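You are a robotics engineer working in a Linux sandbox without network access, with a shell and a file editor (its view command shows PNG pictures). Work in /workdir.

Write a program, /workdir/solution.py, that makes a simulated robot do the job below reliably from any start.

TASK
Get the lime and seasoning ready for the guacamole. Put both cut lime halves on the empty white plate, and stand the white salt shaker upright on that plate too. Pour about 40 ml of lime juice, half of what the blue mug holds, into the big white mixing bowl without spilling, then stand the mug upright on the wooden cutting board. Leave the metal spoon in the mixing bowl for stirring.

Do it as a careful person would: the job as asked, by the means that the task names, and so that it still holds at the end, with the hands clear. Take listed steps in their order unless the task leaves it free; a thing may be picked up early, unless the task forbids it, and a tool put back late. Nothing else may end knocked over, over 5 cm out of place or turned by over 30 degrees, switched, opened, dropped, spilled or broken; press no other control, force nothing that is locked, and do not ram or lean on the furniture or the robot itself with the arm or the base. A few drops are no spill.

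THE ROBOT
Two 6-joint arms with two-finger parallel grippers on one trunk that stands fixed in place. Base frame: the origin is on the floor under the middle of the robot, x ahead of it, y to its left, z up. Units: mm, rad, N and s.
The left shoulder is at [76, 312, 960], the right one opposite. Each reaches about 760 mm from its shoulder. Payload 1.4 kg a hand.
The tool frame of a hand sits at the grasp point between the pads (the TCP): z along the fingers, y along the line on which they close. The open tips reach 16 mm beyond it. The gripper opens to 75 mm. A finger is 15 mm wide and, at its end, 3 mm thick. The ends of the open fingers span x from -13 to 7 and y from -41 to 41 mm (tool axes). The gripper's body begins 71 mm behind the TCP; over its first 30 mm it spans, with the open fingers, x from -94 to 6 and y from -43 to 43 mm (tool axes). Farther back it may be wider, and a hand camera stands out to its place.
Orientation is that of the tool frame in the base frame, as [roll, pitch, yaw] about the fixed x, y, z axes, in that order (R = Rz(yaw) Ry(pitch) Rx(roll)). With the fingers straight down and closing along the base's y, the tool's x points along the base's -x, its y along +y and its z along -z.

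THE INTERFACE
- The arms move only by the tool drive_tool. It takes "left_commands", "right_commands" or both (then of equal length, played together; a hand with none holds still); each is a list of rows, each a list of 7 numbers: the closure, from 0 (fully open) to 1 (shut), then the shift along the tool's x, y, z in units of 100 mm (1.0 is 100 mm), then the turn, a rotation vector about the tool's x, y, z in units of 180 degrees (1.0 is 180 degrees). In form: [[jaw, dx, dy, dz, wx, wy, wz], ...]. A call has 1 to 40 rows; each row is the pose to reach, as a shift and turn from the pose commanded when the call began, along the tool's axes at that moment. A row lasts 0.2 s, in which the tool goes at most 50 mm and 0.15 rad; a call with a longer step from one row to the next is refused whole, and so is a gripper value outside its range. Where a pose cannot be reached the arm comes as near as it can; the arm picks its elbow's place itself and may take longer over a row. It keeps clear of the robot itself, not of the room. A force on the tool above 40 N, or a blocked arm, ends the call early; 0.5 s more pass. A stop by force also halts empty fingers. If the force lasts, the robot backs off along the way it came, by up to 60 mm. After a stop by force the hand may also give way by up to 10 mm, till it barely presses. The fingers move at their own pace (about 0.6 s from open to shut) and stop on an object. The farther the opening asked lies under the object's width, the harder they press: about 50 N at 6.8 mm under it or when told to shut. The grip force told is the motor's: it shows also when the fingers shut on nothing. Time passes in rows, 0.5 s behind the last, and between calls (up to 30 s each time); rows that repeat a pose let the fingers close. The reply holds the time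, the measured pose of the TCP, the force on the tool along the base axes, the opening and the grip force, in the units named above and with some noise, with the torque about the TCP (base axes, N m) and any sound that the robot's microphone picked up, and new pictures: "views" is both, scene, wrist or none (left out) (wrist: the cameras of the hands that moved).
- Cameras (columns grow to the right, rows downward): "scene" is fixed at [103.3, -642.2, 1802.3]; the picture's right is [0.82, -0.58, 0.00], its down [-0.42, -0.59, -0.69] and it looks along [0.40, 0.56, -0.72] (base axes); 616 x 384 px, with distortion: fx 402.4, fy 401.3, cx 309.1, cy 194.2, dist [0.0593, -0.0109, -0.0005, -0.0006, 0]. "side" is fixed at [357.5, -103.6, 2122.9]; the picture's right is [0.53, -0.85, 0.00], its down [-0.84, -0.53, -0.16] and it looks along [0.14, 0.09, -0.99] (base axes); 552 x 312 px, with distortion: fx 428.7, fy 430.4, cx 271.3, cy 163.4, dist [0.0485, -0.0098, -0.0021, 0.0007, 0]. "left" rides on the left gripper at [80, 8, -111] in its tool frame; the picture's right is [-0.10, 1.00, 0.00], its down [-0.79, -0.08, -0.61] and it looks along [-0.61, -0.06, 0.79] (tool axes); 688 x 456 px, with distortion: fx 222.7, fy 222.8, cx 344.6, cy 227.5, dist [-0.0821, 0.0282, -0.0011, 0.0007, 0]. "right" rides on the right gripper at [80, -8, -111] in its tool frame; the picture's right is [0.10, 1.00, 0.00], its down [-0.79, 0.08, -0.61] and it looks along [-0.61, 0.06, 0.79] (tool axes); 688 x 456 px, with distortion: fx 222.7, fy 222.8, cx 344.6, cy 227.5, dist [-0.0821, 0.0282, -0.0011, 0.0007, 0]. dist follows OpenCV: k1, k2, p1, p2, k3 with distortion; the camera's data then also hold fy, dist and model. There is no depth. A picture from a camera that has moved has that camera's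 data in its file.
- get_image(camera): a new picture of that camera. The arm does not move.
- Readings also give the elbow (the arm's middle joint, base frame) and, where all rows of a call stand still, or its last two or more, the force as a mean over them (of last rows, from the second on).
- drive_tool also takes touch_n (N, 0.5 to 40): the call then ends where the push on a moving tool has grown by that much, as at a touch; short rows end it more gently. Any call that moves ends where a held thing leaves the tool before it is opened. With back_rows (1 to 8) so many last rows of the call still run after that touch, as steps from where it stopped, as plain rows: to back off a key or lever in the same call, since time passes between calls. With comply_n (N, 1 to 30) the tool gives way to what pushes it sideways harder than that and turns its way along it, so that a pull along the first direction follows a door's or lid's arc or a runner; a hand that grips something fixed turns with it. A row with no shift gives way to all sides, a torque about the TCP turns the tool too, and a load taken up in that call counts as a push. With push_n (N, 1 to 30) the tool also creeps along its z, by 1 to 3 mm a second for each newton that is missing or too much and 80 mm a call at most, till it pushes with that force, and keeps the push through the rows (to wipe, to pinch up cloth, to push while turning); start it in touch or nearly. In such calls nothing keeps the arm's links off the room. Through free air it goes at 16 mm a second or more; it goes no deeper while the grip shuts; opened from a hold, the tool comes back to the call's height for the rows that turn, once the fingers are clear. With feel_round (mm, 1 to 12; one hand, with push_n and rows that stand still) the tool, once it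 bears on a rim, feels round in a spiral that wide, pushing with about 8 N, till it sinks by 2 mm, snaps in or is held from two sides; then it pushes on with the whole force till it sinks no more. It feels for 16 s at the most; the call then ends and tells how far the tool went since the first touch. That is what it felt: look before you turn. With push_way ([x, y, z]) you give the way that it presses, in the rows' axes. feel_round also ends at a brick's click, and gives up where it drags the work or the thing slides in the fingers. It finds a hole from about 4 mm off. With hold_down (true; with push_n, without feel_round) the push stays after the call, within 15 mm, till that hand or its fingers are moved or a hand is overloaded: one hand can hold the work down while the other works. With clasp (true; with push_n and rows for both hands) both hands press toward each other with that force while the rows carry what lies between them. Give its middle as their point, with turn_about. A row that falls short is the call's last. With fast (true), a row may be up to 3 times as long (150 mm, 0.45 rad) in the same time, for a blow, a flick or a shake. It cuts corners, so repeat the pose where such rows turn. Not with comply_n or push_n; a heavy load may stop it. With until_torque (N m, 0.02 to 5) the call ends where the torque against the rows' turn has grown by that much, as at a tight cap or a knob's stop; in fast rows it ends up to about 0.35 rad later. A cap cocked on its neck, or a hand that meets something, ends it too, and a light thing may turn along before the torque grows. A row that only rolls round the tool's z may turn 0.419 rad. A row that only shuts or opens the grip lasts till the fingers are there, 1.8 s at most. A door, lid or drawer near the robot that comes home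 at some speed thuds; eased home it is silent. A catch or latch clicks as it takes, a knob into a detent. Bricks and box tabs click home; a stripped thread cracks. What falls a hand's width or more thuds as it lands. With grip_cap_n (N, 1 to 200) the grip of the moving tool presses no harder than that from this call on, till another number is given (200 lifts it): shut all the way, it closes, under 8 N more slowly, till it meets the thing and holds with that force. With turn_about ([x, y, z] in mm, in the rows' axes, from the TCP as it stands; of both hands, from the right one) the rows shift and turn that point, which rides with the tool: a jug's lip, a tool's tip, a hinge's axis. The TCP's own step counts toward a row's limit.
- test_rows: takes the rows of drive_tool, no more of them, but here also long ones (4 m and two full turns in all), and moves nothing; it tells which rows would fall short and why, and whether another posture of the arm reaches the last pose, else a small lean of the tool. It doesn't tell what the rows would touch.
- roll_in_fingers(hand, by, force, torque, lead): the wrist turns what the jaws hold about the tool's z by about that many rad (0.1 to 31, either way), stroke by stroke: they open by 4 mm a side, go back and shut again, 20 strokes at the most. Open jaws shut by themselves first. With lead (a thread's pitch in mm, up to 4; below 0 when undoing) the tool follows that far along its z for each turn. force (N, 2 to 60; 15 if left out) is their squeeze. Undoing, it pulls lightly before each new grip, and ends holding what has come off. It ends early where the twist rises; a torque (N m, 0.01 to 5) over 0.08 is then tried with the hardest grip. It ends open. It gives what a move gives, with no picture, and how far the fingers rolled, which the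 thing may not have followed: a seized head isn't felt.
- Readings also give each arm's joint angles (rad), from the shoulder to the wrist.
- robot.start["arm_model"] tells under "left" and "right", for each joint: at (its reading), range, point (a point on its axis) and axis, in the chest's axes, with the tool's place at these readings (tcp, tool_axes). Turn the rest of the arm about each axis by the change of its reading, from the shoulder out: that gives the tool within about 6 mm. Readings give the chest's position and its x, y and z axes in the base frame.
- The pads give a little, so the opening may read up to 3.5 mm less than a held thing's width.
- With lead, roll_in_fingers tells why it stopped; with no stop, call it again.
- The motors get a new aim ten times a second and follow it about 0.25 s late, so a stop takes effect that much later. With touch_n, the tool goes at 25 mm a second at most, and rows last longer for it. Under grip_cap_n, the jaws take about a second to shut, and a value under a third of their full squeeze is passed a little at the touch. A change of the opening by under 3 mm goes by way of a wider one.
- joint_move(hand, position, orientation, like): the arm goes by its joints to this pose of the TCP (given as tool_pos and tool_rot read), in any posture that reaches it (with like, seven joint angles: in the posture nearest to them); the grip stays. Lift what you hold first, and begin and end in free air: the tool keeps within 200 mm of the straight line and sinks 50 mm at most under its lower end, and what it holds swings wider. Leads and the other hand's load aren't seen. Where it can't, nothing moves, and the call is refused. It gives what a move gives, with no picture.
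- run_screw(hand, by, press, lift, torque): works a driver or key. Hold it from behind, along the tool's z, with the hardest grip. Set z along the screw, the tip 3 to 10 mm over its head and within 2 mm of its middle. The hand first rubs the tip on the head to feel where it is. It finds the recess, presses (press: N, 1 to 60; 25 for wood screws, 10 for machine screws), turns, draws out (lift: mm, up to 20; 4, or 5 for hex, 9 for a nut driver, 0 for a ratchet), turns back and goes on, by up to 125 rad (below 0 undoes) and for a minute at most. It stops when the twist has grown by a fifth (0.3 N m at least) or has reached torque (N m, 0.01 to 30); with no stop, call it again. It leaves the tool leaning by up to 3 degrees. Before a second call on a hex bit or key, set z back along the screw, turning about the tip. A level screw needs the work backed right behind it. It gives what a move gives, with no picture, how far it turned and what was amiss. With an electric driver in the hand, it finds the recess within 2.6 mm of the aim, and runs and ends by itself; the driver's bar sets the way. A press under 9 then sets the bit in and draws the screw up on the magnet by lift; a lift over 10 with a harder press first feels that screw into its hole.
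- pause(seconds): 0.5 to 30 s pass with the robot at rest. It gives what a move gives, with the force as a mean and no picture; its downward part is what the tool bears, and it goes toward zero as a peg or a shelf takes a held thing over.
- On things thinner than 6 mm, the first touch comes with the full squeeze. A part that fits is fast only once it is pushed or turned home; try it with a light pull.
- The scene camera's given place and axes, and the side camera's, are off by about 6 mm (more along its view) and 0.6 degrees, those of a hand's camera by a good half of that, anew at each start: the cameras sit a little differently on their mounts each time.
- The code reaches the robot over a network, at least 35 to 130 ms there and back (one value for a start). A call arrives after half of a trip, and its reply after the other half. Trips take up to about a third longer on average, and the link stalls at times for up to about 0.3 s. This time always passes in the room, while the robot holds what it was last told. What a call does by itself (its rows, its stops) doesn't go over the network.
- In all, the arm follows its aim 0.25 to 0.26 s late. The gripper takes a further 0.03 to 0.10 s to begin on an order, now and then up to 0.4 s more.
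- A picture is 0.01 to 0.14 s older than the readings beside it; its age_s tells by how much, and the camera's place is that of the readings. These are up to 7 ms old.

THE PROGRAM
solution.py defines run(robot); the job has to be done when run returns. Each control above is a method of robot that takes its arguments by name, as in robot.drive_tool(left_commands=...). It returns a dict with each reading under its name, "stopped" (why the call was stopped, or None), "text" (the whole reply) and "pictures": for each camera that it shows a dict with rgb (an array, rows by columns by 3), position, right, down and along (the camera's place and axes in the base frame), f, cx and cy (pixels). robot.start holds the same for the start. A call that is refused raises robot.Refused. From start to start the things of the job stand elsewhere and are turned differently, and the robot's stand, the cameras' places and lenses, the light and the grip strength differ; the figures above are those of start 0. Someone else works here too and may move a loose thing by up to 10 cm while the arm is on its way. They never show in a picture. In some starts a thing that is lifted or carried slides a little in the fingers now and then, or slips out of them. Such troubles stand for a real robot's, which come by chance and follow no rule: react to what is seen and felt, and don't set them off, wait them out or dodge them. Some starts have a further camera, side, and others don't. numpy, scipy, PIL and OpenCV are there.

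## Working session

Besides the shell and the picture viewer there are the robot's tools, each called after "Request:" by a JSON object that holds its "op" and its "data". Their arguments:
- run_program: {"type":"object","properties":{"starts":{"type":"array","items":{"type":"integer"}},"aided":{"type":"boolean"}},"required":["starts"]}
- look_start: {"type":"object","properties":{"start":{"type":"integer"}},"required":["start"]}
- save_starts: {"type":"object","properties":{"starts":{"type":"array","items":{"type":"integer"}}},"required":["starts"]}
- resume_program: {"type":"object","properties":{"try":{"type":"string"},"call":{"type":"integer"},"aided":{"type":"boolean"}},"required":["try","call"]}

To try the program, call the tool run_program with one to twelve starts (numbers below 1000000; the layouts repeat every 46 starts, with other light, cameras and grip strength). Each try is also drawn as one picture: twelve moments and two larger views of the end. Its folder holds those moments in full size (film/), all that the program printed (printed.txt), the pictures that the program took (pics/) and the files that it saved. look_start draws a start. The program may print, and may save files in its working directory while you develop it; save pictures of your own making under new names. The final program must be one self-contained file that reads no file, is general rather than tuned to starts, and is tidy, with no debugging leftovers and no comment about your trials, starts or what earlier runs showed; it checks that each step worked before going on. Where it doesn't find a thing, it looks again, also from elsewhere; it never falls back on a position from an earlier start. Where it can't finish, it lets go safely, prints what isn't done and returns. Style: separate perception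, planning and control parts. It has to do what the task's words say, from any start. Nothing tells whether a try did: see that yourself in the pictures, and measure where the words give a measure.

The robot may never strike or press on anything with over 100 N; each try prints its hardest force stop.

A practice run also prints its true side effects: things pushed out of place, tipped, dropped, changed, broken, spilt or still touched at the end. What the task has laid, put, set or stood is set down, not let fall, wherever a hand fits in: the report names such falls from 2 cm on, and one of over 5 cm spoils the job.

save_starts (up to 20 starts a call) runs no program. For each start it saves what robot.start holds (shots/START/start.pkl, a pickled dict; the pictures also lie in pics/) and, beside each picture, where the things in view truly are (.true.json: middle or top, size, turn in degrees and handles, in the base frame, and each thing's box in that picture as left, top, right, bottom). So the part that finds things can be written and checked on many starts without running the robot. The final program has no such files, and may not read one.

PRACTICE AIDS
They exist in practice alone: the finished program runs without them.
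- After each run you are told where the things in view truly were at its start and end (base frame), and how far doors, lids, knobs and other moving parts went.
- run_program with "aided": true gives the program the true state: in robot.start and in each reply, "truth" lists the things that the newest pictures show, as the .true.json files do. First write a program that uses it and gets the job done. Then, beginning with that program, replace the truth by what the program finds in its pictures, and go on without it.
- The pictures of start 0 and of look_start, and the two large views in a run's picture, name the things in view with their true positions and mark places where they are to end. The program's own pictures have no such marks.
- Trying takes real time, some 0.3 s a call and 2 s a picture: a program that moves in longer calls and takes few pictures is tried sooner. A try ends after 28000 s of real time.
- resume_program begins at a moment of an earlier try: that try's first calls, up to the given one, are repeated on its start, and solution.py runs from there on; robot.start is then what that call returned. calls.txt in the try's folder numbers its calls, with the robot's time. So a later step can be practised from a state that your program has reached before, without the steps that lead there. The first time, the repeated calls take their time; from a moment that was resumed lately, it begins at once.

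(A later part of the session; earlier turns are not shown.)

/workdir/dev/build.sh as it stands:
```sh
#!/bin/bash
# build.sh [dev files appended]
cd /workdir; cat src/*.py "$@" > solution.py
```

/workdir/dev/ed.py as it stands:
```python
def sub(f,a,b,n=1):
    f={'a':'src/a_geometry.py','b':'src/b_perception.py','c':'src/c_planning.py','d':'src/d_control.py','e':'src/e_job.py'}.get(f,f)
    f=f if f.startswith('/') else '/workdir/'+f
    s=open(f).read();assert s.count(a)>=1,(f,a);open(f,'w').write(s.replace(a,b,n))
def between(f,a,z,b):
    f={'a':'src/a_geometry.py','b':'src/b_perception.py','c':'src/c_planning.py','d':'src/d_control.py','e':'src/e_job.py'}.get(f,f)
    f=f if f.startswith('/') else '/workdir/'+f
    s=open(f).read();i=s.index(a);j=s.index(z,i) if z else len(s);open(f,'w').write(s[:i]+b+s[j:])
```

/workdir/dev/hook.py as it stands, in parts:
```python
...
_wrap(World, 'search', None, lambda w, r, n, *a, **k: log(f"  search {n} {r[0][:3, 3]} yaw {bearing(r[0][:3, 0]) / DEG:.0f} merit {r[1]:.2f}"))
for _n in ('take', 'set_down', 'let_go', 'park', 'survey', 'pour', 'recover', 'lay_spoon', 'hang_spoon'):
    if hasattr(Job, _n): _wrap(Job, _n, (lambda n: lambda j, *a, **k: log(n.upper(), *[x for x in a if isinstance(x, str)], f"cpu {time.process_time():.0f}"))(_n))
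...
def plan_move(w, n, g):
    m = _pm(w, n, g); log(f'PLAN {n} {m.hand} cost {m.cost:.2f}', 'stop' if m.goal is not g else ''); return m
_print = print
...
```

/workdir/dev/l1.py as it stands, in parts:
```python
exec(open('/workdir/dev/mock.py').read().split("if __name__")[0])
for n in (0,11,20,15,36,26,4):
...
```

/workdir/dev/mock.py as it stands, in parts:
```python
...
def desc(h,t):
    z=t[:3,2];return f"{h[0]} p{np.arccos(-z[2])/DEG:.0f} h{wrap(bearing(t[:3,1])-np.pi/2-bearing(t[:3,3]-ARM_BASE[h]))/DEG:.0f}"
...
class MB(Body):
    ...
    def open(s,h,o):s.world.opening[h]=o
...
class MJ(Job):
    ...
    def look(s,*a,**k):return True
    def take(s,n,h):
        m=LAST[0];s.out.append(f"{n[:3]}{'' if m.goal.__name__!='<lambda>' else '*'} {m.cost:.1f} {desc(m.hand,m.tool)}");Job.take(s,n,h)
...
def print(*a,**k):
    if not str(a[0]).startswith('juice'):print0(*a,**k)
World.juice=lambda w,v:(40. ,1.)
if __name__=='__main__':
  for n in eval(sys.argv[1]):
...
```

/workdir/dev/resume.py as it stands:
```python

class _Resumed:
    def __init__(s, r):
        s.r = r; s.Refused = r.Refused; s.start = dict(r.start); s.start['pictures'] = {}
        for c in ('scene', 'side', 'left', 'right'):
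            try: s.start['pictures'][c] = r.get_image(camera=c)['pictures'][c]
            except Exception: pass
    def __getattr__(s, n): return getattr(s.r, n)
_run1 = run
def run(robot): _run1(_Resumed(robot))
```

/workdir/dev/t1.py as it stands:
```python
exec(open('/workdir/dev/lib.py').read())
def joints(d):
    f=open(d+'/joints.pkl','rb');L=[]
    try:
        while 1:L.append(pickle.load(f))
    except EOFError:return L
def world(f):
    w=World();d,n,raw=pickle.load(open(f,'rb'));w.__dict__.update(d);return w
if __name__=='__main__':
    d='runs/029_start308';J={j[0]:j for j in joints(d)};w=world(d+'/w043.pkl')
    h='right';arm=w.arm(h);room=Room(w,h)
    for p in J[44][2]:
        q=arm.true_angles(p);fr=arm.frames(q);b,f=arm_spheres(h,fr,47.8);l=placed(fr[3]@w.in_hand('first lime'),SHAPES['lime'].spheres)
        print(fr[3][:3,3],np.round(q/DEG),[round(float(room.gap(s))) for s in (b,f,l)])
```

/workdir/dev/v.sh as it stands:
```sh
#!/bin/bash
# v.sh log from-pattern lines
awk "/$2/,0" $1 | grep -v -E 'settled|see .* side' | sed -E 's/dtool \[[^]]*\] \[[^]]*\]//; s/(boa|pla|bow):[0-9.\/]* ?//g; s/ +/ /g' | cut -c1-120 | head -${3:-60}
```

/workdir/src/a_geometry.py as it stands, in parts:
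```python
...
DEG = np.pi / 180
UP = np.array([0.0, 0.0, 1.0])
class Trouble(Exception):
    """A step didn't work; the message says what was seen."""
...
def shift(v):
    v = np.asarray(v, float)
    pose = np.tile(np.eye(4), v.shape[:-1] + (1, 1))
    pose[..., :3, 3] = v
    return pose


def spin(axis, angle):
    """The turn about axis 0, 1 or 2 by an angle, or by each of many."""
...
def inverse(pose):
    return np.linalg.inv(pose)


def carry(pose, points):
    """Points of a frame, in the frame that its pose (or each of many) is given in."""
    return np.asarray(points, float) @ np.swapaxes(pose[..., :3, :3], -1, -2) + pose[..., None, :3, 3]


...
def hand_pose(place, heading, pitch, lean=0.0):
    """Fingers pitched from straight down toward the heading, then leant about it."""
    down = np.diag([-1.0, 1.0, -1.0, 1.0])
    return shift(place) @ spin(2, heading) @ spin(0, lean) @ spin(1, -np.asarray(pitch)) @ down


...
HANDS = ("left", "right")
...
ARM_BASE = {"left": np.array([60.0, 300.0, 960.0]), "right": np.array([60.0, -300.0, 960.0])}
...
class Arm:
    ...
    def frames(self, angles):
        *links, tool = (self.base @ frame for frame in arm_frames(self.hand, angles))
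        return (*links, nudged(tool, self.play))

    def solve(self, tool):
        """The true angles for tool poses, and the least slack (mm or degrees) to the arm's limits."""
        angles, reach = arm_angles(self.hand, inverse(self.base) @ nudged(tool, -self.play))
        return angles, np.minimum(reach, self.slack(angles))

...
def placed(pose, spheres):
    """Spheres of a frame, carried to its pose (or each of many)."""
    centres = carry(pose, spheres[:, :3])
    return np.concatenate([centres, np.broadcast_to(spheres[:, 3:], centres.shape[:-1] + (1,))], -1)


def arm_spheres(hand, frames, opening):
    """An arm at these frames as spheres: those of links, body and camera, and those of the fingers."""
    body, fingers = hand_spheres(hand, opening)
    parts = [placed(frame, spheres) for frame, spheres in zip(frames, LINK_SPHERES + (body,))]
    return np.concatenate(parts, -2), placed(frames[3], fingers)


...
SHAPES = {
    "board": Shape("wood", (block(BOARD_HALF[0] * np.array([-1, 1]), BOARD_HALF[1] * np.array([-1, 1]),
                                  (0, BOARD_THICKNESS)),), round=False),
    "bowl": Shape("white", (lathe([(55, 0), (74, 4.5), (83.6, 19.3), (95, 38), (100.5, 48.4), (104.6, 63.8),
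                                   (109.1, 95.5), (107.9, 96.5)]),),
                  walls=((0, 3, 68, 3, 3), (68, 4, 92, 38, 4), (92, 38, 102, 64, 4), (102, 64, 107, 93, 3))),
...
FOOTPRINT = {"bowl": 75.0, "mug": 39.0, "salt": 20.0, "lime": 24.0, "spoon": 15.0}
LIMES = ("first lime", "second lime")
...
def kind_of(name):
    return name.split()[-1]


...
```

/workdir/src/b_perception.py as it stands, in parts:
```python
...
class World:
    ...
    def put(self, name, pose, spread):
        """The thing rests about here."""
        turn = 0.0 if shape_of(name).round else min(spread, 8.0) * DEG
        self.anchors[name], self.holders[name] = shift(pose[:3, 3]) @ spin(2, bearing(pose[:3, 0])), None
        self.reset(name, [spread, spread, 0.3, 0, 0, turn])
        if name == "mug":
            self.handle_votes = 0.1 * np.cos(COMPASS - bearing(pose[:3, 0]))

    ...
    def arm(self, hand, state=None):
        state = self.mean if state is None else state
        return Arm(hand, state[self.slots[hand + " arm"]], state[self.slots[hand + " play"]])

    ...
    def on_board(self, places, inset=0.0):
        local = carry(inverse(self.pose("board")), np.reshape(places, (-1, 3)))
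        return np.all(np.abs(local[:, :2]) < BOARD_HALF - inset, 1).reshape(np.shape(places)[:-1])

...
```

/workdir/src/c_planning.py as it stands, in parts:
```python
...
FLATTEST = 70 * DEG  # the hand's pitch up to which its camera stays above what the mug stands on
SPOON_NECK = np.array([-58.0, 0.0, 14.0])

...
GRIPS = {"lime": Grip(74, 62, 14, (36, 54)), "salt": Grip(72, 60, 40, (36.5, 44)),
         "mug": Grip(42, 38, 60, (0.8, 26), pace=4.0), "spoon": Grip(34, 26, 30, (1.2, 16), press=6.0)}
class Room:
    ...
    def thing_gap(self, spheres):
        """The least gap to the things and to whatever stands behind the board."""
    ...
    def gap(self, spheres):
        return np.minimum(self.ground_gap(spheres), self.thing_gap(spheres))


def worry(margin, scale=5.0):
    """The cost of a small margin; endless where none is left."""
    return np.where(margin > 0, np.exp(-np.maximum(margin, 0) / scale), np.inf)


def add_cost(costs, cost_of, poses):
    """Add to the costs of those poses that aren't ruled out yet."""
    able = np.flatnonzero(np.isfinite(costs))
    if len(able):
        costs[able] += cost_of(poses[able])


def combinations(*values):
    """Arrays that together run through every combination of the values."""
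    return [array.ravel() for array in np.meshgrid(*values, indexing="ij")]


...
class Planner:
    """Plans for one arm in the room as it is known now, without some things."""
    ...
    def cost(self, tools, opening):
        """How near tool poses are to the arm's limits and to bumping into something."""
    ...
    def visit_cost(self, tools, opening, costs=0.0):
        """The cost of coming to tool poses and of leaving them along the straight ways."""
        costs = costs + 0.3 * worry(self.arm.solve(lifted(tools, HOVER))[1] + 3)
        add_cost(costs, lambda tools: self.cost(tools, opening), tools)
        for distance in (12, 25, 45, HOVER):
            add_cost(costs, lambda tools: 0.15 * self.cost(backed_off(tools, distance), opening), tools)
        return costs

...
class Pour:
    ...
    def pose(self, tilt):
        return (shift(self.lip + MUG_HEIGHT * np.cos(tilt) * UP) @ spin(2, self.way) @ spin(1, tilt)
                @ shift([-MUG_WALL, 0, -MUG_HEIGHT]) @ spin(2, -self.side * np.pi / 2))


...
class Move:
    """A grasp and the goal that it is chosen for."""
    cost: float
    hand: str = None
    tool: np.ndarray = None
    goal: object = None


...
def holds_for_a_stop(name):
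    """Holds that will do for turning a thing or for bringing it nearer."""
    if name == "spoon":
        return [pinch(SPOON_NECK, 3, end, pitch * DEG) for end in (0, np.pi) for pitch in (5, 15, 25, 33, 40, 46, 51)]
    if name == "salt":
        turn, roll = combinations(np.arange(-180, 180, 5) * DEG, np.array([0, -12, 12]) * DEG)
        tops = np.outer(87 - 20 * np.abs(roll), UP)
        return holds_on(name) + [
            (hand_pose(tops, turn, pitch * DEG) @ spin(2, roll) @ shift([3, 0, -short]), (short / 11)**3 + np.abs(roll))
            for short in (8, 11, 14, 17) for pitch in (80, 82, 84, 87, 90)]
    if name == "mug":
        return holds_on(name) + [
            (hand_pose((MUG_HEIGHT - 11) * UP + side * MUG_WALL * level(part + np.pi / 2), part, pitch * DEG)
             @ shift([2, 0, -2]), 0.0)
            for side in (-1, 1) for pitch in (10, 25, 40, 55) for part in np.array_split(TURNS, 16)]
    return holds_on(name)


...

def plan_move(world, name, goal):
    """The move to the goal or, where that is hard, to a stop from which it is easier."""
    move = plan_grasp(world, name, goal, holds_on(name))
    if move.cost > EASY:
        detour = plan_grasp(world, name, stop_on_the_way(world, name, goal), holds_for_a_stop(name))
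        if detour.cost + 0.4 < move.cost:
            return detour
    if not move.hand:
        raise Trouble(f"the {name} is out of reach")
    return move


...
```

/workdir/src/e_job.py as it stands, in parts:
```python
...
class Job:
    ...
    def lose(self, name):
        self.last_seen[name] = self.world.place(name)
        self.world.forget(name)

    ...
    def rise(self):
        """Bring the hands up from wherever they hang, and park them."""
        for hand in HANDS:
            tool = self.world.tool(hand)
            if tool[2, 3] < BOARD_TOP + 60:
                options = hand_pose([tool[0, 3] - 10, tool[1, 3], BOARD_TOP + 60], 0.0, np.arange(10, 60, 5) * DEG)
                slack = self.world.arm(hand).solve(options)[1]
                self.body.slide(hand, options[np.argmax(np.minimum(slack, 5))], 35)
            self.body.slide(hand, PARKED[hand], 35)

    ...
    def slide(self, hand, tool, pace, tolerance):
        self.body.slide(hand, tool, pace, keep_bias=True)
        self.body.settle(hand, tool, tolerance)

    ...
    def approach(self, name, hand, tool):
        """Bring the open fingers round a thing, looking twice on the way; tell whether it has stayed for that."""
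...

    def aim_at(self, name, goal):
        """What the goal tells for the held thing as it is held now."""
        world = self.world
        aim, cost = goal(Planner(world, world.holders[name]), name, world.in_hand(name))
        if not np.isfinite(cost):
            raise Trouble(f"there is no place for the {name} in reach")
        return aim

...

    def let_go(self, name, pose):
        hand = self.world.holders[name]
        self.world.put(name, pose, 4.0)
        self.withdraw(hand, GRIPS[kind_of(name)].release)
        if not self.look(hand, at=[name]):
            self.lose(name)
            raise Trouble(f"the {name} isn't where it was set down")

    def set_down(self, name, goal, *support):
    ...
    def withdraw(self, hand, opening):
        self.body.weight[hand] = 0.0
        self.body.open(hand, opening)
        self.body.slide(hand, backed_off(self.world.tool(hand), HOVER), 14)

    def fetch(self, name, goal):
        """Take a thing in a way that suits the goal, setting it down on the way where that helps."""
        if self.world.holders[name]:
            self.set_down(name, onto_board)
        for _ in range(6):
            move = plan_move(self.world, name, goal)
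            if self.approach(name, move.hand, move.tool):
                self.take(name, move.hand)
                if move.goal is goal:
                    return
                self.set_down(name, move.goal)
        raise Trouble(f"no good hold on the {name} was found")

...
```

```bash
cd /workdir/dev && python - <<'E'
from ed import *
sub('c','for short in (8, 11, 14, 17) for','for short in (8, 11, 13, 15) for')
sub('c','''SPOON_NECK = np''','''FAR = 745.0  # the distance from an arm's base beyond which only the fingertips get hold of the salt
PUSH, PUSH_GAP = 48.0, 12.0  # how far the salt is pushed, and how far beside it the finger comes down
SPOON_NECK = np''')
sub('c','''    """A grasp and the goal that it is chosen for."""''','''    """A grasp and the goal that it is chosen for; without a goal, a push or a look."""''')
sub('c','''def plan_move(world, name, goal):
    """The move to the goal or, where that is hard, to a stop from which it is easier."""
''','''def remoteness(places):
    """The level distance from the nearer arm's base."""
    return np.min([np.linalg.norm((places - base)[..., :2], axis=-1) for base in ARM_BASE.values()], 0)


def plan_push(world):
    """A hand rolled on its side reaches farther: its lower finger pushes the salt's foot along the tool's x."""
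    place, best = world.place("salt"), Move(np.inf)
    for hand in HANDS:
        planner = Planner(world, hand, ["salt"])
        heading, side, overlap = combinations(
            planner.heading(place) + np.arange(-30, 31, 2) * DEG, (-1, 1), np.arange(6, 21, 2))
        beside = np.outer(overlap - 16, UP) - [FOOTPRINT["salt"] + 6 + PUSH_GAP, 0, 0]
        tools = hand_pose(place + 66 * UP, heading, 85 * DEG) @ spin(2, side * np.pi / 2) @ shift(beside)
        ends = place + PUSH * tools[:, :3, 0]
        costs = worry(remoteness(place) - remoteness(ends) - 20, 10.0) + worry(overlap, 6.0)
        costs[~world.on_board(ends, 35)] = np.inf
        add_cost(costs, lambda ends: worry(planner.room.thing_gap(placed(shift(ends), SHAPES["salt"].spheres))), ends)
        for pushed in (0, PUSH_GAP + PUSH):
            add_cost(costs, lambda tools: worry(planner.arm.solve(tools)[1] - 3), tools @ shift([pushed, 0, 0]))
            costs = planner.visit_cost(tools @ shift([pushed, 0, 0]), GRIPS["salt"].opening, costs)
        best = min(best, Move(costs.min(), hand, tools[costs.argmin()]), key=lambda move: move.cost)
    return best


def plan_move(world, name, goal):
    """The move to the goal or, where that is hard, to a stop from which it is easier."""
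    if name == "salt" and remoteness(world.place(name)) > FAR and (push := plan_push(world)).hand:
        return push
''')
sub('e','''            if self.approach(name, move.hand, move.tool):
                self.take(name, move.hand)
''','''            if not self.approach(name, move.hand, move.tool):
                continue
            if not move.goal:
                self.push(name, move.hand)
            else:
                self.take(name, move.hand)
''')
sub('e','''    def aim_at(self''','''    def push(self, name, hand):
        """Push a thing along with the finger that is beside it."""
        world = self.world
        tool = world.tool(hand)
        self.body.slide(hand, tool @ shift([PUSH_GAP + PUSH, 0, 0]), 4, keep_bias=True)
        self.body.slide(hand, tool @ shift([PUSH, 0, -10]), 6, keep_bias=True)
        self.leave(name, hand, shift(PUSH * tool[:3, 0]) @ world.pose(name), GRIPS[name].opening)

    def aim_at(self''')
sub('e','''    def let_go(self, name, pose):
        hand = self.world.holders[name]
        self.world.put(name, pose, 4.0)
        self.withdraw(hand, GRIPS[kind_of(name)].release)
        if not self.look(hand, at=[name]):
            self.lose(name)
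            raise Trouble(f"the {name} isn't where it was set down")
''','''    def leave(self, name, hand, pose, opening):
        """Draw the hand away from a thing, and see that it stands at this pose."""
        self.world.put(name, pose, 4.0)
        self.withdraw(hand, opening)
        if not self.look(hand, at=[name]):
            self.lose(name)
            raise Trouble(f"the {name} isn't where it was left")

    def let_go(self, name, pose):
        self.leave(name, self.world.holders[name], pose, GRIPS[kind_of(name)].release)
''')
E
cd ..; awk 'length>120' src/*.py; cat > dev/t5.py <<'E'
exec(open('/workdir/dev/mock.py').read().split("if __name__")[0])
for n in (4,11,33):
  for dx in (0,-6):
    j=MJ(n);w=j.world
    for k,o in zip(LIMES,([43,0,6],[-20,38,6])):w.put(k,shift(w.place('plate')+o),1.)
    for h in HANDS:w.mean[w.slots[h+' arm'][6]]=dx
    for rep in range(2):
      try:
        m=plan_move(w,'salt',onto_plate);ih=inverse(m.tool)@w.pose('salt');pl=Planner(w,m.hand);a,s=pl.arm.solve(m.tool)
        top=carry(ih,[[0,0,84 if m.goal else 27]])[0]
        print(n,dx,f'{m.cost:.2f}',desc(m.hand,m.tool),'push' if not m.goal else 'stop' if m.goal is not onto_plate else '','axis at',top,'slack',round(s,1),'q',a/DEG,'gap',round(pl.room.gap(arm_spheres(m.hand,pl.arm.frames(a),72)[0]),1),w.place('salt'),m.tool[:3,0])
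        if m.goal:break
        w.put('salt',shift(PUSH*m.tool[:3,0])@w.pose('salt'),1.)
      except Trouble as e:print(n,dx,e)
E
export OMP_NUM_THREADS=1 OPENBLAS_NUM_THREADS=1; python dev/t5.py
```

```text
4 0 2.56 r p85 h-97 push axis at [ 38.  -38.9  13.4] slack 13.0 q [ 19.1  70.2  39.6 -14.8  95.1  90.4] gap 23.5 [771.  16. 935.] [-0.2  1.  -0. ]
4 0 1.50 l p80 h9 stop axis at [-0.  -0.   8.5] slack 11.1 q [ 21.2  61.6  37.5   1.  101.1   2. ] gap 5.6 [759.4  62.6 935. ] [-0.2  0.  -1. ]
4 -6 the salt is out of reach
4 -6 the salt is out of reach
11 0 3.24 r p80 h7 stop axis at [-4.1 -0.2 10.8] slack 1.3 q [ 10.2  70.1  22.    8.   85.2 -12.8] gap 5.5 [ 803. -161.  935.] [-0.1 -0.2 -1. ]
11 -6 4.57 r p82 h6 stop axis at [-4.2 -0.2 10.8] slack 0.5 q [ 10.   72.6  18.9   6.5  85.1 -12.7] gap 0.5 [ 803. -161.  935.] [-0.1 -0.2 -1. ]
33 0 2.03 r p80 h0 stop axis at [-0.   0.   8.5] slack 3.9 q [ 9.6 66.6 27.8  5.5 89.6 -0.1] gap 5.6 [ 798. -174.  935.] [-0.2 -0.  -1. ]
33 -6 3.02 r p80 h8 stop axis at [-4.1 -0.2 10.8] slack 2.4 q [  8.9  68.6  24.9   6.5  84.  -13.1] gap 5.5 [ 798. -174.  935.] [-0.1 -0.2 -1. ]
```

```bash
cd /workdir/dev && python - <<'E'
from ed import *
between('c','''        heading, side, overlap = combinations(''','''        costs[~world.on_board(ends, 35)]''','''        heading, side, overlap = combinations(
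            planner.heading(place) + np.arange(-30, 31, 2) * DEG, (-1, 1), np.arange(4, 21, 1))
        beside = np.c_[np.full(len(side), -FOOTPRINT["salt"] - 6 - PUSH_GAP), 39 * side, overlap - 16]
        tools = hand_pose(place + 27 * UP, heading, 85 * DEG) @ spin(2, side * np.pi / 2) @ shift(beside)
        ends = place + PUSH * tools[:, :3, 0]
        costs = worry(remoteness(place) - remoteness(ends) - 15, 10.0) + 8 * worry(overlap, 6.0)
''')
E
cd ..; export OMP_NUM_THREADS=1 OPENBLAS_NUM_THREADS=1; python dev/t5.py | head -4
```

```text
4 0 6.54 r p85 h-97 push axis at [ 38. -39.  12.] slack 11.6 q [ 19.1  70.9  38.1 -14.1  95.1  90.4] gap 23.4 [771.  16. 935.] [-0.2  1.  -0. ]
4 0 1.50 l p80 h9 stop axis at [-0.  -0.   8.5] slack 11.1 q [ 21.2  61.6  37.5   1.  101.1   2. ] gap 5.6 [759.4  62.6 935. ] [-0.2  0.  -1. ]
4 -6 the salt is out of reach
4 -6 the salt is out of reach
```

```bash
cd /workdir/dev && python - <<'E'
from ed import *
between('c','''def plan_push(world):''','''def plan_move(''','''def sweep(hand, tool, distance):
    """The turn about the arm's base that carries a tool pose (or each of many) so far toward its x."""
    out = (tool[..., :3, 3] - ARM_BASE[hand]) * [1, 1, 0]
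    angle = distance * np.sign(np.cross(out, tool[..., :3, 0])[..., 2]) / np.linalg.norm(out, axis=-1)
    return shift(ARM_BASE[hand]) @ spin(2, angle) @ shift(-ARM_BASE[hand])


def plan_push(world):
    """A hand rolled on its side reaches farther: its lower finger sweeps the salt by its foot toward the other arm."""
    place, best = world.place("salt"), Move(np.inf)
    for hand in HANDS:
        planner = Planner(world, hand, ["salt"])
        swing, side, overlap = combinations(np.arange(-16, 17, 2) * DEG, (-1, 1), np.arange(2, 21))
        touches = (hand_pose(place + 27 * UP, planner.heading(place) + swing, 85 * DEG) @ spin(2, side * np.pi / 2)
                   @ shift(np.c_[np.full(len(side), -FOOTPRINT["salt"] - 6), 39 * side, overlap - 16]))
        tools, pushes = sweep(hand, touches, -PUSH_GAP) @ touches, sweep(hand, touches, PUSH)
        ends = pushes @ shift(place)
        costs = worry(remoteness(place) - remoteness(ends[:, :3, 3]) - 20) + worry(planner.arm.solve(tools)[1] - 2)
        costs += 4 * worry(overlap, 6.0) + worry(side * swing / DEG + 14)
        costs[~world.on_board(ends[:, :3, 3], 35)] = np.inf
        add_cost(costs, lambda ends: worry(planner.room.thing_gap(placed(ends, SHAPES["salt"].spheres))), ends)
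        add_cost(costs, lambda tools: planner.cost(tools, GRIPS["salt"].opening), pushes @ touches)
        costs = planner.visit_cost(tools, GRIPS["salt"].opening, costs)
        best = min(best, Move(costs.min(), hand, tools[costs.argmin()]), key=lambda move: move.cost)
    return best


''')
between('e','''        world = self.world
        tool = world.tool(hand)
        self.body.slide(hand, tool @ shift([PUSH_GAP''','''    def aim_at(''','''        tool = self.world.tool(hand)
        for distance in (PUSH_GAP + PUSH, PUSH):
            self.body.slide(hand, sweep(hand, tool, distance) @ tool, 4, keep_bias=True)
        self.leave(name, hand, sweep(hand, tool, PUSH) @ self.world.pose(name), GRIPS[name].opening)

''')
sub('dev/t5.py',"shift(PUSH*m.tool[:3,0])@","sweep(m.hand,m.tool,PUSH)@")
sub('dev/t5.py',"(0,-6)","(0,-4,-8)")
E
cd ..; awk 'length>120' src/*.py; export OMP_NUM_THREADS=1 OPENBLAS_NUM_THREADS=1; python dev/t5.py; grep "arm" runs/037_start280/log.txt | head -3
```

```text
4 0 2.76 r p85 h-100 push axis at [ 37.8 -39.2   4.4] slack 7.2 q [ 19.9  73.6  32.9 -11.5  98.8  90.8] gap 22.9 [771.  16. 935.] [-0.2  1.  -0. ]
4 0 1.06 l p76 h8 stop axis at [-3.  0. 10.] slack 10.8 q [21.4 60.1 37.2  6.8 99.7  2.4] gap 13.1 [749.9  59.7 935. ] [-0.2  0.  -1. ]
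4 -4 3.49 r p85 h-100 push axis at [ 37.9 -39.2   6.4] slack 5.4 q [ 19.8  74.8  30.4 -10.2  98.7  90.8] gap 23.1 [771.  16. 935.] [-0.2  1.  -0. ]
4 -4 1.24 l p76 h0 stop axis at [-3.  0. 10.] slack 9.2 q [19.1 61.1 35.5  7.4 90.2  0.1] gap 13.1 [749.9  59.8 935. ] [-0.2  0.1 -1. ]
4 -8 4.52 r p85 h-100 push axis at [ 37.9 -39.2   9.4] slack 4.6 q [19.7 75.5 29.  -9.5 98.6 90.8] gap 23.4 [771.  16. 935.] [-0.2  1.  -0. ]
4 -8 1.41 l p80 h8 stop axis at [-0.   0.   8.5] slack 12.3 q [21.1 60.9 38.9  0.3 99.6  1.7] gap 5.6 [749.8  60.  935. ] [-0.2  0.  -1. ]
11 0 3.24 r p80 h7 stop axis at [-4.1 -0.2 10.8] slack 1.3 q [ 10.2  70.1  22.    8.   85.2 -12.8] gap 5.5 [ 803. -161.  935.] [-0.1 -0.2 -1. ]
11 -4 4.07 r p82 h-1 stop axis at [-0.  -0.  11.4] slack 0.9 q [10.7 71.3 20.4  6.3 90.7  0.1] gap 1.1 [ 803. -161.  935.] [-0.1 -0.  -1. ]
11 -8 5.46 r p82 h-1 stop axis at [-0.  -0.  15.4] slack 0.7 q [10.6 71.5 19.9  6.7 90.6  0.1] gap 1.7 [ 803. -161.  935.] [-0.1 -0.  -1. ]
33 0 2.03 r p80 h0 stop axis at [-0.   0.   8.5] slack 3.9 q [ 9.6 66.6 27.8  5.5 89.6 -0.1] gap 5.6 [ 798. -174.  935.] [-0.2 -0.  -1. ]
33 -4 2.63 r p80 h8 stop axis at [-4.1 -0.2  7.8] slack 1.7 q [  9.   69.7  22.9   7.4  84.1 -13.1] gap 5.0 [ 798. -174.  935.] [-0.1 -0.2 -1. ]
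33 -8 3.42 r p80 h8 stop axis at [-4.1 -0.2 10.8] slack 0.5 q [  8.9  71.6  19.    9.5  84.  -13.1] gap 5.5 [ 798. -174.  935.] [-0.1 -0.2 -1. ]
  arm left [-0.1  0.3  0.3  3.1  0.9  1.5  3.4  0.3 -1.4 -0.   0.2  0.1] mount [ 1.8 -0.4  6. ]
  arm right [ 0.  -0.2 -0.   0.1 -1.6 -0.6 -8.7 -2.1 -0.8  0.1 -0.2  0. ] mount [ 1.6 -3.  -4.1]
## Trouble: the left arm was stopped: stopped in row 8 (left hand): the force on the tool passed its limit at 40 N (the readings are from after the stop); the commanded pose is now the measured one
```

```bash
cd /workdir/dev && python - <<'E'
from ed import *
sub('c','''        swing, side, overlap = combinations(np.arange(-16, 17, 2) * DEG, (-1, 1), np.arange(2, 21))
        touches = (hand_pose(place + 27 * UP, planner.heading(place) + swing, 85 * DEG) @ spin(2, side * np.pi / 2)
                   @ shift(np.c_[np.full(len(side), -FOOTPRINT["salt"] - 6), 39 * side, overlap - 16]))
''','''        hook, side, overlap = combinations(np.arange(-12, 17, 2) * DEG, (-1, 1), np.arange(2, 21))
        touches = hand_pose(place + 27 * UP, planner.heading(place) + side * hook, 85 * DEG) @ spin(2, side * np.pi / 2)
        touches = touches @ shift(np.c_[np.full(len(side), -FOOTPRINT["salt"] - 6), 39 * side, overlap - 16])
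''')
sub('c','''        costs += 4 * worry(overlap, 6.0) + worry(side * swing / DEG + 14)
''','''        costs += 4 * worry(overlap, 6.0) - hook / (20 * DEG)
''')
sub('dev/hook.py',"('take', ","('take', 'push', ")
E
cd ..; awk 'length>120' src/*.py; export OMP_NUM_THREADS=1 OPENBLAS_NUM_THREADS=1; python dev/t5.py | head -6; dev/build.sh dev/hook.py dev/resume.py;  python -c "import solution"; rm -f log.txt joints.pkl
```

```text
4 0 2.69 r p85 h-100 push axis at [ 37.8 -39.2   4.4] slack 7.2 q [ 19.9  73.6  32.9 -11.5  98.8  90.8] gap 22.9 [771.  16. 935.] [-0.2  1.  -0. ]
4 0 1.06 l p76 h8 stop axis at [-3.  0. 10.] slack 10.8 q [21.4 60.1 37.2  6.8 99.7  2.4] gap 13.1 [749.9  59.7 935. ] [-0.2  0.  -1. ]
4 -4 3.42 r p85 h-100 push axis at [ 37.9 -39.2   6.4] slack 5.4 q [ 19.8  74.8  30.4 -10.2  98.7  90.8] gap 23.1 [771.  16. 935.] [-0.2  1.  -0. ]
4 -4 1.24 l p76 h0 stop axis at [-3.  0. 10.] slack 9.2 q [19.1 61.1 35.5  7.4 90.2  0.1] gap 13.1 [749.9  59.8 935. ] [-0.2  0.1 -1. ]
4 -8 4.45 r p85 h-100 push axis at [ 37.9 -39.2   9.4] slack 4.6 q [19.7 75.5 29.  -9.5 98.6 90.8] gap 23.4 [771.  16. 935.] [-0.2  1.  -0. ]
4 -8 1.41 l p80 h8 stop axis at [-0.   0.   8.5] slack 12.3 q [21.1 60.9 38.9  0.3 99.6  1.7] gap 5.6 [749.8  60.  935. ] [-0.2  0.  -1. ]
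```

Request:
{"op": "resume_program", "data": {"try": "037_start280", "call": 117}}

```text
start 280: the program ran to its end; ended at 622 s after 131 calls; force stops 0; side effects: none; picture: runs/039_start280/film.png
truly, at the start (base frame, mm): lime half middle [668.0, 66.0, 948.0], turned -180.0 degrees; side plate top [647.0, -195.0, 921.0], turned -91.0 degrees; lime half middle [604.0, 72.0, 948.0], turned -140.0 degrees; salt shaker middle [771.0, 16.0, 980.0], turned 96.0 degrees; mug middle [565.0, 265.0, 982.0], turned -69.0 degrees; mixing bowl middle [760.0, 240.0, 983.0], turned 180.0 degrees; cutting board top [674.0, 210.0, 935.0], turned 180.0 degrees; spoon middle [633.0, 431.0, 944.0], turned -11.0 degrees; dishwasher power button middle [462.0, 320.0, 825.0], slid to -0.0 (shut 0.0, open 2.0); dishwasher start button middle [462.0, 260.0, 825.0], slid to -0.0 (shut 0.0, open 2.0); side plate middle [647.0, -195.0, 925.0], turned -91.0 degrees; cutting board middle [674.0, 210.0, 925.0], turned -179.0 degrees
truly, at the end (base frame, mm): lime half middle [668.0, -221.0, 935.0], turned 157.0 degrees; side plate top [647.0, -195.0, 921.0], turned -91.0 degrees; lime half middle [609.0, -211.0, 935.0], turned -151.0 degrees; salt shaker middle [771.0, 16.0, 980.0], turned 96.0 degrees; mug middle [565.0, 265.0, 982.0], turned -69.0 degrees; mixing bowl middle [760.0, 240.0, 983.0], turned 180.0 degrees; cutting board top [674.0, 210.0, 935.0], turned -180.0 degrees; spoon middle [633.0, 431.0, 944.0], turned -11.0 degrees; dishwasher power button middle [462.0, 320.0, 825.0], slid to -0.0 (shut 0.0, open 2.0); dishwasher start button middle [462.0, 260.0, 825.0], slid to -0.0 (shut 0.0, open 2.0)
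truly, parts that move: dishwasher power button slides from 0 (shut) to 2 (open) mm: -0 at the start, -0 to -0 on the way, -0 at the end; dishwasher start button slides from 0 (shut) to 2 (open) mm: -0 at the start, -0 to -0 on the way, -0 at the end; kettle switch turns from 0 (shut) to 14 (open) degrees: 0 at the start, 0 to 0 on the way, 0 at the end; kettle lid turns from 0 (shut) to 82 (open) degrees: -0 at the start, -0 to -0 on the way, -0 at the end
Trouble: the first lime can't be found
Trouble: the first lime can't be found
Trouble: the first lime can't be found
Trouble: the first lime can't be found
Trouble: the first lime can't be found
Giving up: too many tries have failed
Not done: the first lime on the plate; the second lime on the plate; the salt on the plate; half of the juice in the bowl; the mug on the board; the spoon in the bowl
```

```bash
cd /workdir; dev/build.sh dev/hook.py;  python -c "import solution"; rm -f log.txt joints.pkl
```

```text
(no output)
```

Request:
{"op": "run_program", "data": {"starts": [326,372]}}

```text
start 326: the program ran to its end; ended at 646 s after 335 calls; force stops 0; side effects: none; picture: runs/040_start326/film.png
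truly, at the start (base frame, mm): lime half middle [668.0, 66.0, 948.0], turned -180.0 degrees; side plate top [647.0, -195.0, 921.0], turned -91.0 degrees; lime half middle [604.0, 72.0, 948.0], turned -140.0 degrees; salt shaker middle [771.0, 16.0, 980.0], turned 96.0 degrees; mug middle [565.0, 265.0, 982.0], turned -69.0 degrees; mixing bowl middle [760.0, 240.0, 983.0], turned 180.0 degrees; cutting board top [674.0, 210.0, 935.0], turned 180.0 degrees; spoon middle [633.0, 431.0, 944.0], turned -11.0 degrees; dishwasher power button middle [462.0, 320.0, 825.0], slid to -0.0 (shut 0.0, open 2.0); dishwasher start button middle [462.0, 260.0, 825.0], slid to -0.0 (shut 0.0, open 2.0); side plate middle [647.0, -195.0, 925.0], turned -91.0 degrees; cutting board middle [674.0, 210.0, 925.0], turned -179.0 degrees
truly, at the end (base frame, mm): lime half middle [666.0, -218.0, 935.0], turned 143.0 degrees; side plate top [647.0, -195.0, 921.0], turned -91.0 degrees; lime half middle [612.0, -196.0, 935.0], turned -178.0 degrees; salt shaker middle [663.0, -171.0, 967.0], turned 59.0 degrees; mug middle [561.0, 43.0, 982.0], turned 171.0 degrees; mixing bowl middle [720.0, 301.0, 983.0], turned -179.0 degrees; cutting board top [673.0, 210.0, 935.0], turned -180.0 degrees; spoon middle [645.0, 288.0, 1008.0], turned 14.0 degrees; dishwasher power button middle [462.0, 320.0, 825.0], slid to -0.0 (shut 0.0, open 2.0); dishwasher start button middle [462.0, 260.0, 825.0], slid to -0.0 (shut 0.0, open 2.0)
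truly, parts that move: dishwasher power button slides from 0 (shut) to 2 (open) mm: -0 at the start, -0 to -0 on the way, -0 at the end; dishwasher start button slides from 0 (shut) to 2 (open) mm: -0 at the start, -0 to -0 on the way, -0 at the end; kettle switch turns from 0 (shut) to 14 (open) degrees: 0 at the start, 0 to 0 on the way, 0 at the end; kettle lid turns from 0 (shut) to 82 (open) degrees: -0 at the start, -0 to -0 on the way, -0 at the end; tea box lid turns from 0 (shut) to 100 (open) degrees: -0 at the start, -0 to -0 on the way, -0 at the end
Trouble: the left arm was stopped: stopped in row 6 (left hand): the arm was blocked; the commanded pose is now the measured one
All is done.

start 372: the program ran to its end; ended at 548 s after 290 calls; force stops 0; side effects: none; picture: runs/040_start372/film.png
truly, at the start (base frame, mm): lime half middle [668.0, 66.0, 948.0], turned -180.0 degrees; side plate top [647.0, -195.0, 921.0], turned -91.0 degrees; lime half middle [604.0, 72.0, 948.0], turned -140.0 degrees; salt shaker middle [771.0, 16.0, 980.0], turned 96.0 degrees; mug middle [565.0, 265.0, 982.0], turned -69.0 degrees; mixing bowl middle [760.0, 240.0, 983.0], turned 180.0 degrees; cutting board top [674.0, 210.0, 935.0], turned 180.0 degrees; spoon middle [633.0, 431.0, 944.0], turned -11.0 degrees; dishwasher power button middle [462.0, 320.0, 825.0], slid to -0.0 (shut 0.0, open 2.0); dishwasher start button middle [462.0, 260.0, 825.0], slid to -0.0 (shut 0.0, open 2.0); side plate middle [647.0, -195.0, 925.0], turned -91.0 degrees; cutting board middle [674.0, 210.0, 925.0], turned -179.0 degrees
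truly, at the end (base frame, mm): lime half middle [670.0, -174.0, 935.0], turned 149.0 degrees; side plate top [647.0, -195.0, 921.0], turned -91.0 degrees; lime half middle [611.0, -198.0, 935.0], turned -170.0 degrees; salt shaker middle [658.0, -221.0, 967.0], turned 53.0 degrees; mug middle [558.0, 16.0, 982.0], turned 169.0 degrees; mixing bowl middle [760.0, 240.0, 983.0], turned 180.0 degrees; cutting board top [674.0, 210.0, 935.0], turned 180.0 degrees; spoon middle [679.0, 237.0, 1010.0], turned 4.0 degrees; dishwasher power button middle [462.0, 320.0, 825.0], slid to -0.0 (shut 0.0, open 2.0); dishwasher start button middle [462.0, 260.0, 825.0], slid to -0.0 (shut 0.0, open 2.0)
truly, parts that move: dishwasher power button slides from 0 (shut) to 2 (open) mm: -0 at the start, -0 to -0 on the way, -0 at the end; dishwasher start button slides from 0 (shut) to 2 (open) mm: -0 at the start, -0 to -0 on the way, -0 at the end; kettle switch turns from 0 (shut) to 14 (open) degrees: 0 at the start, 0 to 0 on the way, 0 at the end; kettle lid turns from 0 (shut) to 82 (open) degrees: -0 at the start, -0 to -0 on the way, -0 at the end; tea box lid turns from 0 (shut) to 100 (open) degrees: -0 at the start, -0 to -0 on the way, -0 at the end; cutlery drawer slides from 0 (shut) to 360 (open) mm: 0 at the start, 0 to 0 on the way, 0 at the end
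All is done.
```

```bash
cd /workdir; dev/v.sh runs/040_start326/log.txt '^PLAN salt' 26 | grep -v "see.*scene"; grep -n -B14 -A6 '!!' runs/040_start326/log.txt | grep -v settled | cut -c1-150 | head -40; cat dev/ov.sh; bash dev/ov.sh 040
```

```text
PLAN salt right cost 2.58 stop
PARK left cpu 67
 call 115 t=217.8 r rows 2 at [ 635.5 -217.9 992.2] p49 lead [-3.7 3.4 6.4] F [-0.9, -0.4, 0.1] w 72.3 g 0.1 
 call 116 t=219.1 r rows 3 at [ 635.2 -217.6 1025.1] p50 lead [ 1. 0.1 -4.8] F [-6.9, -1.2, -1.8] w 72.3 g 0.1 
 call 117 t=223.1 r rows 17 at [ 723. -28.2 1040.7] p85 lead [ 0.1 3.1 -9.7] F [-3.3, -1.6, 1.4] w 72.3 g 0.1 
 see 118 right fir:0.16/1.00 sal:1.00/0.84
 call 120 t=227.4 r rows 6 at [ 755. -20.3 1016.6] p85 lead [ 2.2 0.3 -6.5] F [-8.9, -4.2, 0.1] w 72.3 g 0.0 
 see 121 right sal:1.00/0.75
 call 122 t=229.9 r rows 5 at [ 775. -15.9 1000.2] p85 lead [ 2.7 -1.8 -7.1] F [-8.9, -3.7, 0.6] w 72.3 g 0.1 
 call 123 t=231.1 r rows 3 at [ 777.9 -17.6 1000.1] p85 lead [ 1.6 -1.9 -8. ] F [-11.7, -3.6, 0.9] w 72.3 g 0.0 
 call 124 t=232.5 r rows 4 at [777.4 -17.5 992.1] p84 lead [-0.4 -0.5 7.7] F [7.9, 2.6, 0.8] w 72.3 g 0.1 
 call 125 t=233.9 r rows 4 at [776.4 -17.3 994.7] p84 lead [ 0. -0.5 16.3] F [1.5, 1.2, -1.3] w 72.3 g 0.0 
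PUSH salt right cpu 70
 call 126 t=238.3 r rows 19 at [ 755. 32.6 1004.6] p85 lead [-3. 7.9 -0.9] F [-10.6, -4.7, -0.6] w 72.3 g 0.1 
 call 127 t=240.3 r rows 7 at [756.1 29.5 996.8] p85 lead [ 0.2 0.5 -8.9] F [2.0, 1.1, 1.1] w 72.3 g 0.2 
 call 128 t=241.3 r rows 2 at [756.1 29.5 996.7] p85 lead [ 0.2 0.5 -8.8] F [1.5, 1.9, 0.9] w 72.3 g 0.0 
 call 129 t=243.6 r rows 8 at [ 704.9 15.1 1023.5] p84 lead [-2.2 1.4 13.1] F [3.0, 0.7, 0.1] w 72.3 g 0.0 
 see 130 right sal:1.00/1.00
PLAN salt left cost 1.19 stop
PARK right cpu 79
 call 131 t=257.4 r rows 23 at [ 270.6 -380. 1150.9] p35 lead [-2.7 2.1 -0.8] F [2.1, 0.5, 2.1] w 72.3 g 0.0 
 call 132 t=258.6 l rows 2 at [ 269.6 379.8 1146.2] p34 lead [-0.2 -0.2 0.4] F [-0.2, -0.3, -0.3] w 72.1 g 0.1 
 call 133 t=263.4 l rows 20 at [ 697.7 81.9 1093.6] p76 lead [ 2.5 -4.4 -2.6] F [-8.3, 4.2, -2.5] w 72.1 g 0.1 
 call 134 t=264.6 l rows 3 at [ 699. 80.5 1049.7] p75 lead [-2. -1.4 14.1] F [12.4, -3.5, 2.1] w 72.1 g 0.0 
 call 135 t=266.2 l rows 5 at [ 699.4 80.1 1065.3] p77 lead [-1.9 -2.5 17.6] F [-0.2, -0.1, -2.9] w 72.1 g 0.1 
391-    held mug foot [547.2 281.4 996. ] tilt 2.3 moved [-1.3 -0.2  0.2] [ 0.3  1.8 -0.3]
392-  see 225 left dtool [0.  0.1 0. ] [-0.  0.  0.] boa:0.29/0.92 bow:0.65/0.92 mug:0.38/1.00 spo:0.27/0.83
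393-    held mug foot [547.5 281.6 995.8] tilt 2.1 moved [-1.4 -0.2  0.4] [ 0.4  1.7 -0.4]
394-  see 226 scene dtool [0. 0. 0.] [0. 0. 0.] boa:0.71/0.96 bow:0.92/1.00 mug:0.59/0.86 pla:0.84/1.00 sec:0.87/0.71 spo:1.00/0.96
395-    held mug foot [548.2 282.3 995.3] tilt 2.5 moved [-1.6 -0.3  1.4] [1.1 2.  0.1]
396-    call 227 t=433.8 l rows 15 at [ 458.8  250.6 1245.7] p63 lead [ 4.9  2.9 19. ] F [2.3, -1.2, 2.4] w 12.1 g 50.5 
397-    call 228 t=437.9 l rows 17 at [ 695.3  223.8 1101.9] p64 lead [ 7.2  2.1 40.2] F [3.8, -2.1, -1.1] w 12.1 g 50.0 
399-  see 229 left dtool [-0.1 -0.4 -1.4] [-0.1  0.3 -0.1] boa:0.05/1.00 bow:0.89/0.79 mug:0.38/1.00 spo:0.25/0.84
400-    held mug foot [ 760.2  244.8 1065.2] tilt 46.6 moved [-1.7 -0.2  0.4] [1.1 0.6 0.3]
401-  see 230 scene dtool [0. 0. 0.] [0. 0. 0.] boa:0.67/0.96 bow:0.71/1.00 mug:0.56/0.21 pla:1.00/1.00 sec:0.87/0.64 spo:1.00/0.96
402-    held mug foot [ 760.1  244.5 1065.2] tilt 46.6 moved [-1.7 -0.1  0.4] [1.1 0.6 0.3]
403-    call 231 t=443.1 l rows 15 at [ 701.2  224.5 1094.7] p71 lead [ 1.1  2.8 53.9] F [5.7, -0.9, -0.4] w 12.1 g 50.6 
404-    call 232 t=445.3 l rows 8 at [ 697.6  226.4 1100.1] p71 lead [ 1.4  2.1 56.3] F [1.0, 0.1, -4.4] w 12.1 g 49.7 
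405:    !! stopped in row 6 (left hand): the arm was blocked; the commanded pose is now the measured one stopped in row 6 (left hand): the arm was blo
406-## Trouble: the left arm was stopped: stopped in row 6 (left hand): the arm was blocked; the commanded pose is now the measured one
407-RECOVER cpu 123
408-  see 234 scene dtool [0. 0. 0.] [0. 0. 0.] boa:0.82/0.95 bow:0.65/1.00 mug:0.57/0.35 pla:1.00/1.00 sec:0.87/0.64 spo:1.00/0.96
409-    held mug foot [ 757.   241.7 1034.2] tilt 55.4 moved [-1.8 -0.   0.5] [1.1 0.9 0.3]
410-  see 235 side dtool [0. 0. 0.] [0. 0. 0.] boa:0.85/0.77 bow:0.70/0.97 mug:0.49/0.59 pla:1.00/1.00 fir:0.67/0.92 sec:1.00/1.00 spo:0.75/0.78
411-    held mug foot [ 757.4  240.9 1033.5] tilt 55.0 moved [-1.   0.1  0.8] [0.3 1.5 0.2]
for d in /workdir/runs/$1_start*; do echo -n "== ${d##*start}: "; grep -E '^(PLAN|##|RECOVER)|SPOONLINE|JUICE|!!|WAIT' $d/log.txt | sed -E 's/PLAN //; s/first lime/L1/; s/second lime/L2/; s/ right/ r/; s/ left cost/ l cost/; s/ cost//; s/ \[\] \[\]//; s/ scene//; s/RECOVER cpu [0-9]+/REC/; s/ +/ /g; s/; the commanded.*//' | cut -c1-80 | tr '\n' ';' ; echo; done
== 326: L2 l 0.56 stop;L2 r 0.55 ;L1 l 1.61 stop;L1 r 1.35 ;salt r 2.58 stop;salt l 1.19 stop;salt r 0.44 ;mug l 1.19 stop;mug l 1.00 ; !! stopped in row 6 (left hand): the arm was blocked;## Trouble: the left arm was stopped: stopped in row 6 (left hand): the arm was ;REC;mug l 0.90 ; JUICE 70 fit 0.85; WAIT tilt 75.89; JUICE 42 fit 0.82;spoon l 0.65 ; SPOONLINE 0.43;## All is done.;
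== 372: L2 l 0.56 stop;L2 r 0.55 ;L1 l 1.64 stop;L1 r 1.32 ;salt r 2.42 stop;salt l 1.43 stop;salt r 0.57 ;mug l 0.96 stop;mug l 0.87 ; JUICE 68 fit 0.68; WAIT tilt 75.66; JUICE 44 fit 0.74;spoon l 0.70 ; SPOONLINE 0.32;## All is done.;
```

View /workdir/runs/040_start326/film.png

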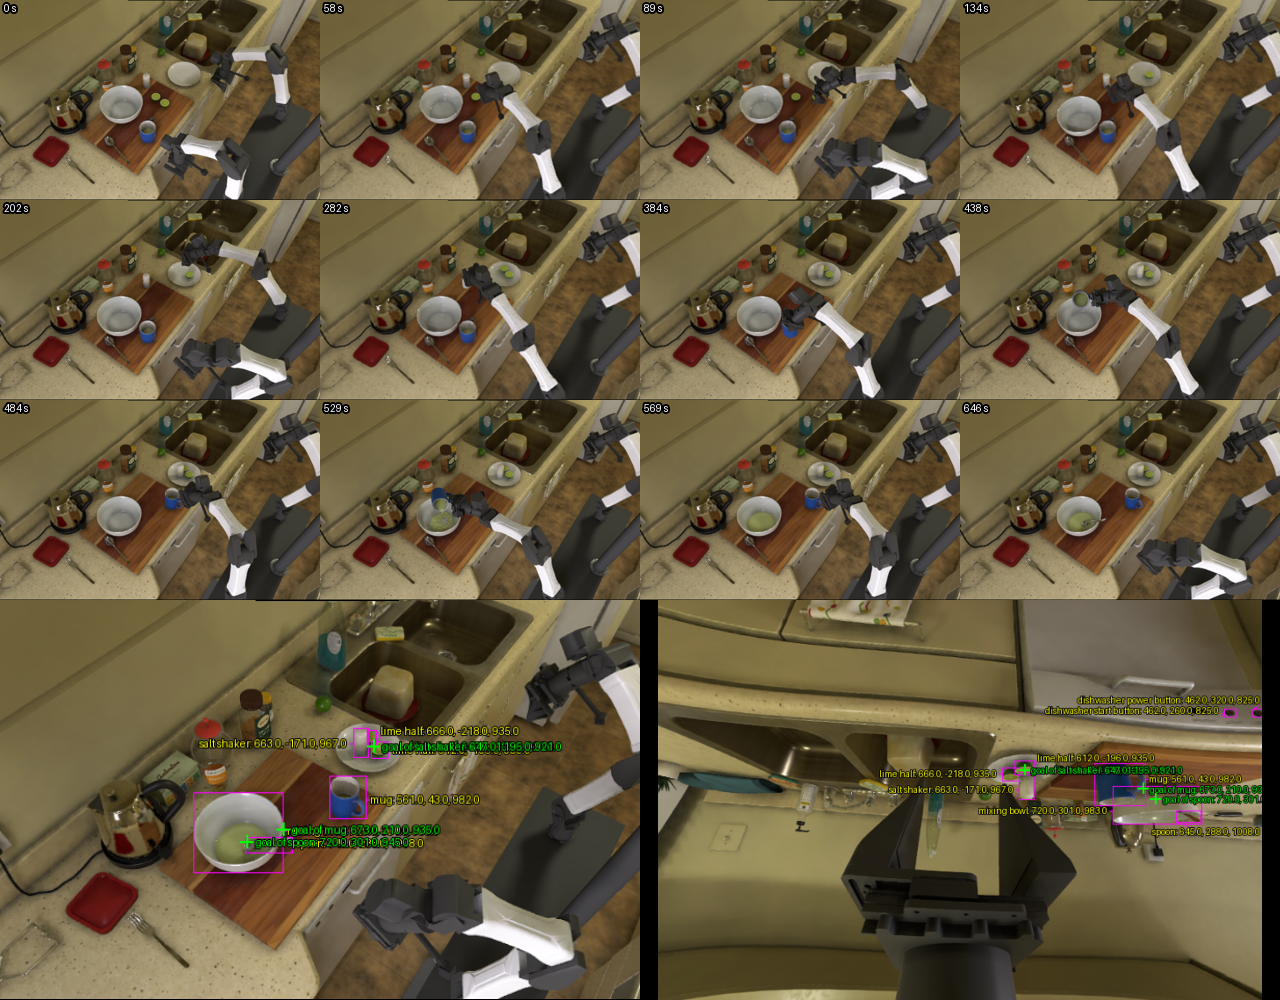

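```bash
cd /workdir; cat dev/t4.py; export OMP_NUM_THREADS=1 OPENBLAS_NUM_THREADS=1; python dev/t4.py runs/040_start326 227 233 | cut -c1-200; grep -l "was blocked" runs/*/log.txt; grep -h -B3 "!!.*was blocked" runs/0{2,3}*/log.txt | grep -E "call|!!" | cut -c1-130 | tail -30; ls runs/040_start326 | grep -v -E '^[vw][0-9]'; sed -n 231,234p runs/040_start326/calls.txt
```

```text
exec(open('/workdir/dev/t1.py').read().split("if __name__")[0])
d=sys.argv[1]
for c,h,poses,read,q,load,F in joints(d):
    if int(sys.argv[2])<=c<=int(sys.argv[3]):
        a=twist_between(read,poses[-1]);print(c,h,len(poses),read[:3,3],a[:3],round(np.linalg.norm(a[3:])/DEG,1),np.array(q)/DEG,(arm_angles(h,poses[-1])[0]-arm_angles(h,read)[0])/DEG)
227 left 15 [ 459.7  242.7 1257.3] [ 4.9  2.9 19. ] 5.4 [ 22.3  15.    0.   37.1  76.8 136.9  48.7] [ 0.2 -0.8 -0.  -4.3  2.5 -0.3]
228 left 17 [ 694.1  217.1 1118.9] [ 7.2  2.1 40.2] 7.4 [ 11.1  40.    0.   46.   30.  117.3  67.1] [-0.1 -0.7 -1.9 -4.6  0.8  0.4]
231 left 15 [ 696.8  219.  1114.2] [ 1.1  2.8 53.9] 8.5 [  9.4  31.9   0.   69.    5.8 112.2  73.5] [-0.2 -1.9 -1.5 -4.9  0.4  0.4]
232 left 8 [ 693.3  220.9 1119.6] [ 1.4  2.1 56.3] 9.1 [  9.1  31.1   0.   68.9   6.9 111.7  73.1] [-0.1 -1.9 -1.5 -5.6  0.5  0.3]
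runs/014_start138/log.txt
runs/014_start153/log.txt
runs/030_start281/log.txt
runs/040_start326/log.txt
    call 109 t=184.5 r rows 14 at [ 596.3   70.4 1101.1] p71 lead [-2.5  0.1 49. ] F [3.3, 2.0, -3.0] w 12.3 g 51.3 
    !! stopped in row 7 (right hand): the arm was blocked; the commanded pose is now the measured one stopped in row 7 (right hand
    call 160 t=270.8 r rows 11 at [ 596.3   71.  1110.6] p69 lead [-1.7  2.6 44.4] F [-5.9, -3.6, -4.9] w 12.7 g 52.0 
    !! stopped in row 8 (right hand): the arm was blocked; the commanded pose is now the measured one stopped in row 8 (right hand
calls.txt
film
film.png
joints.pkl
log.txt
pics
printed.txt
solution.py
231 443.1 s drive_tool
232 445.3 s drive_tool
233 447.6 s drive_tool
234 447.7 s get_image
```

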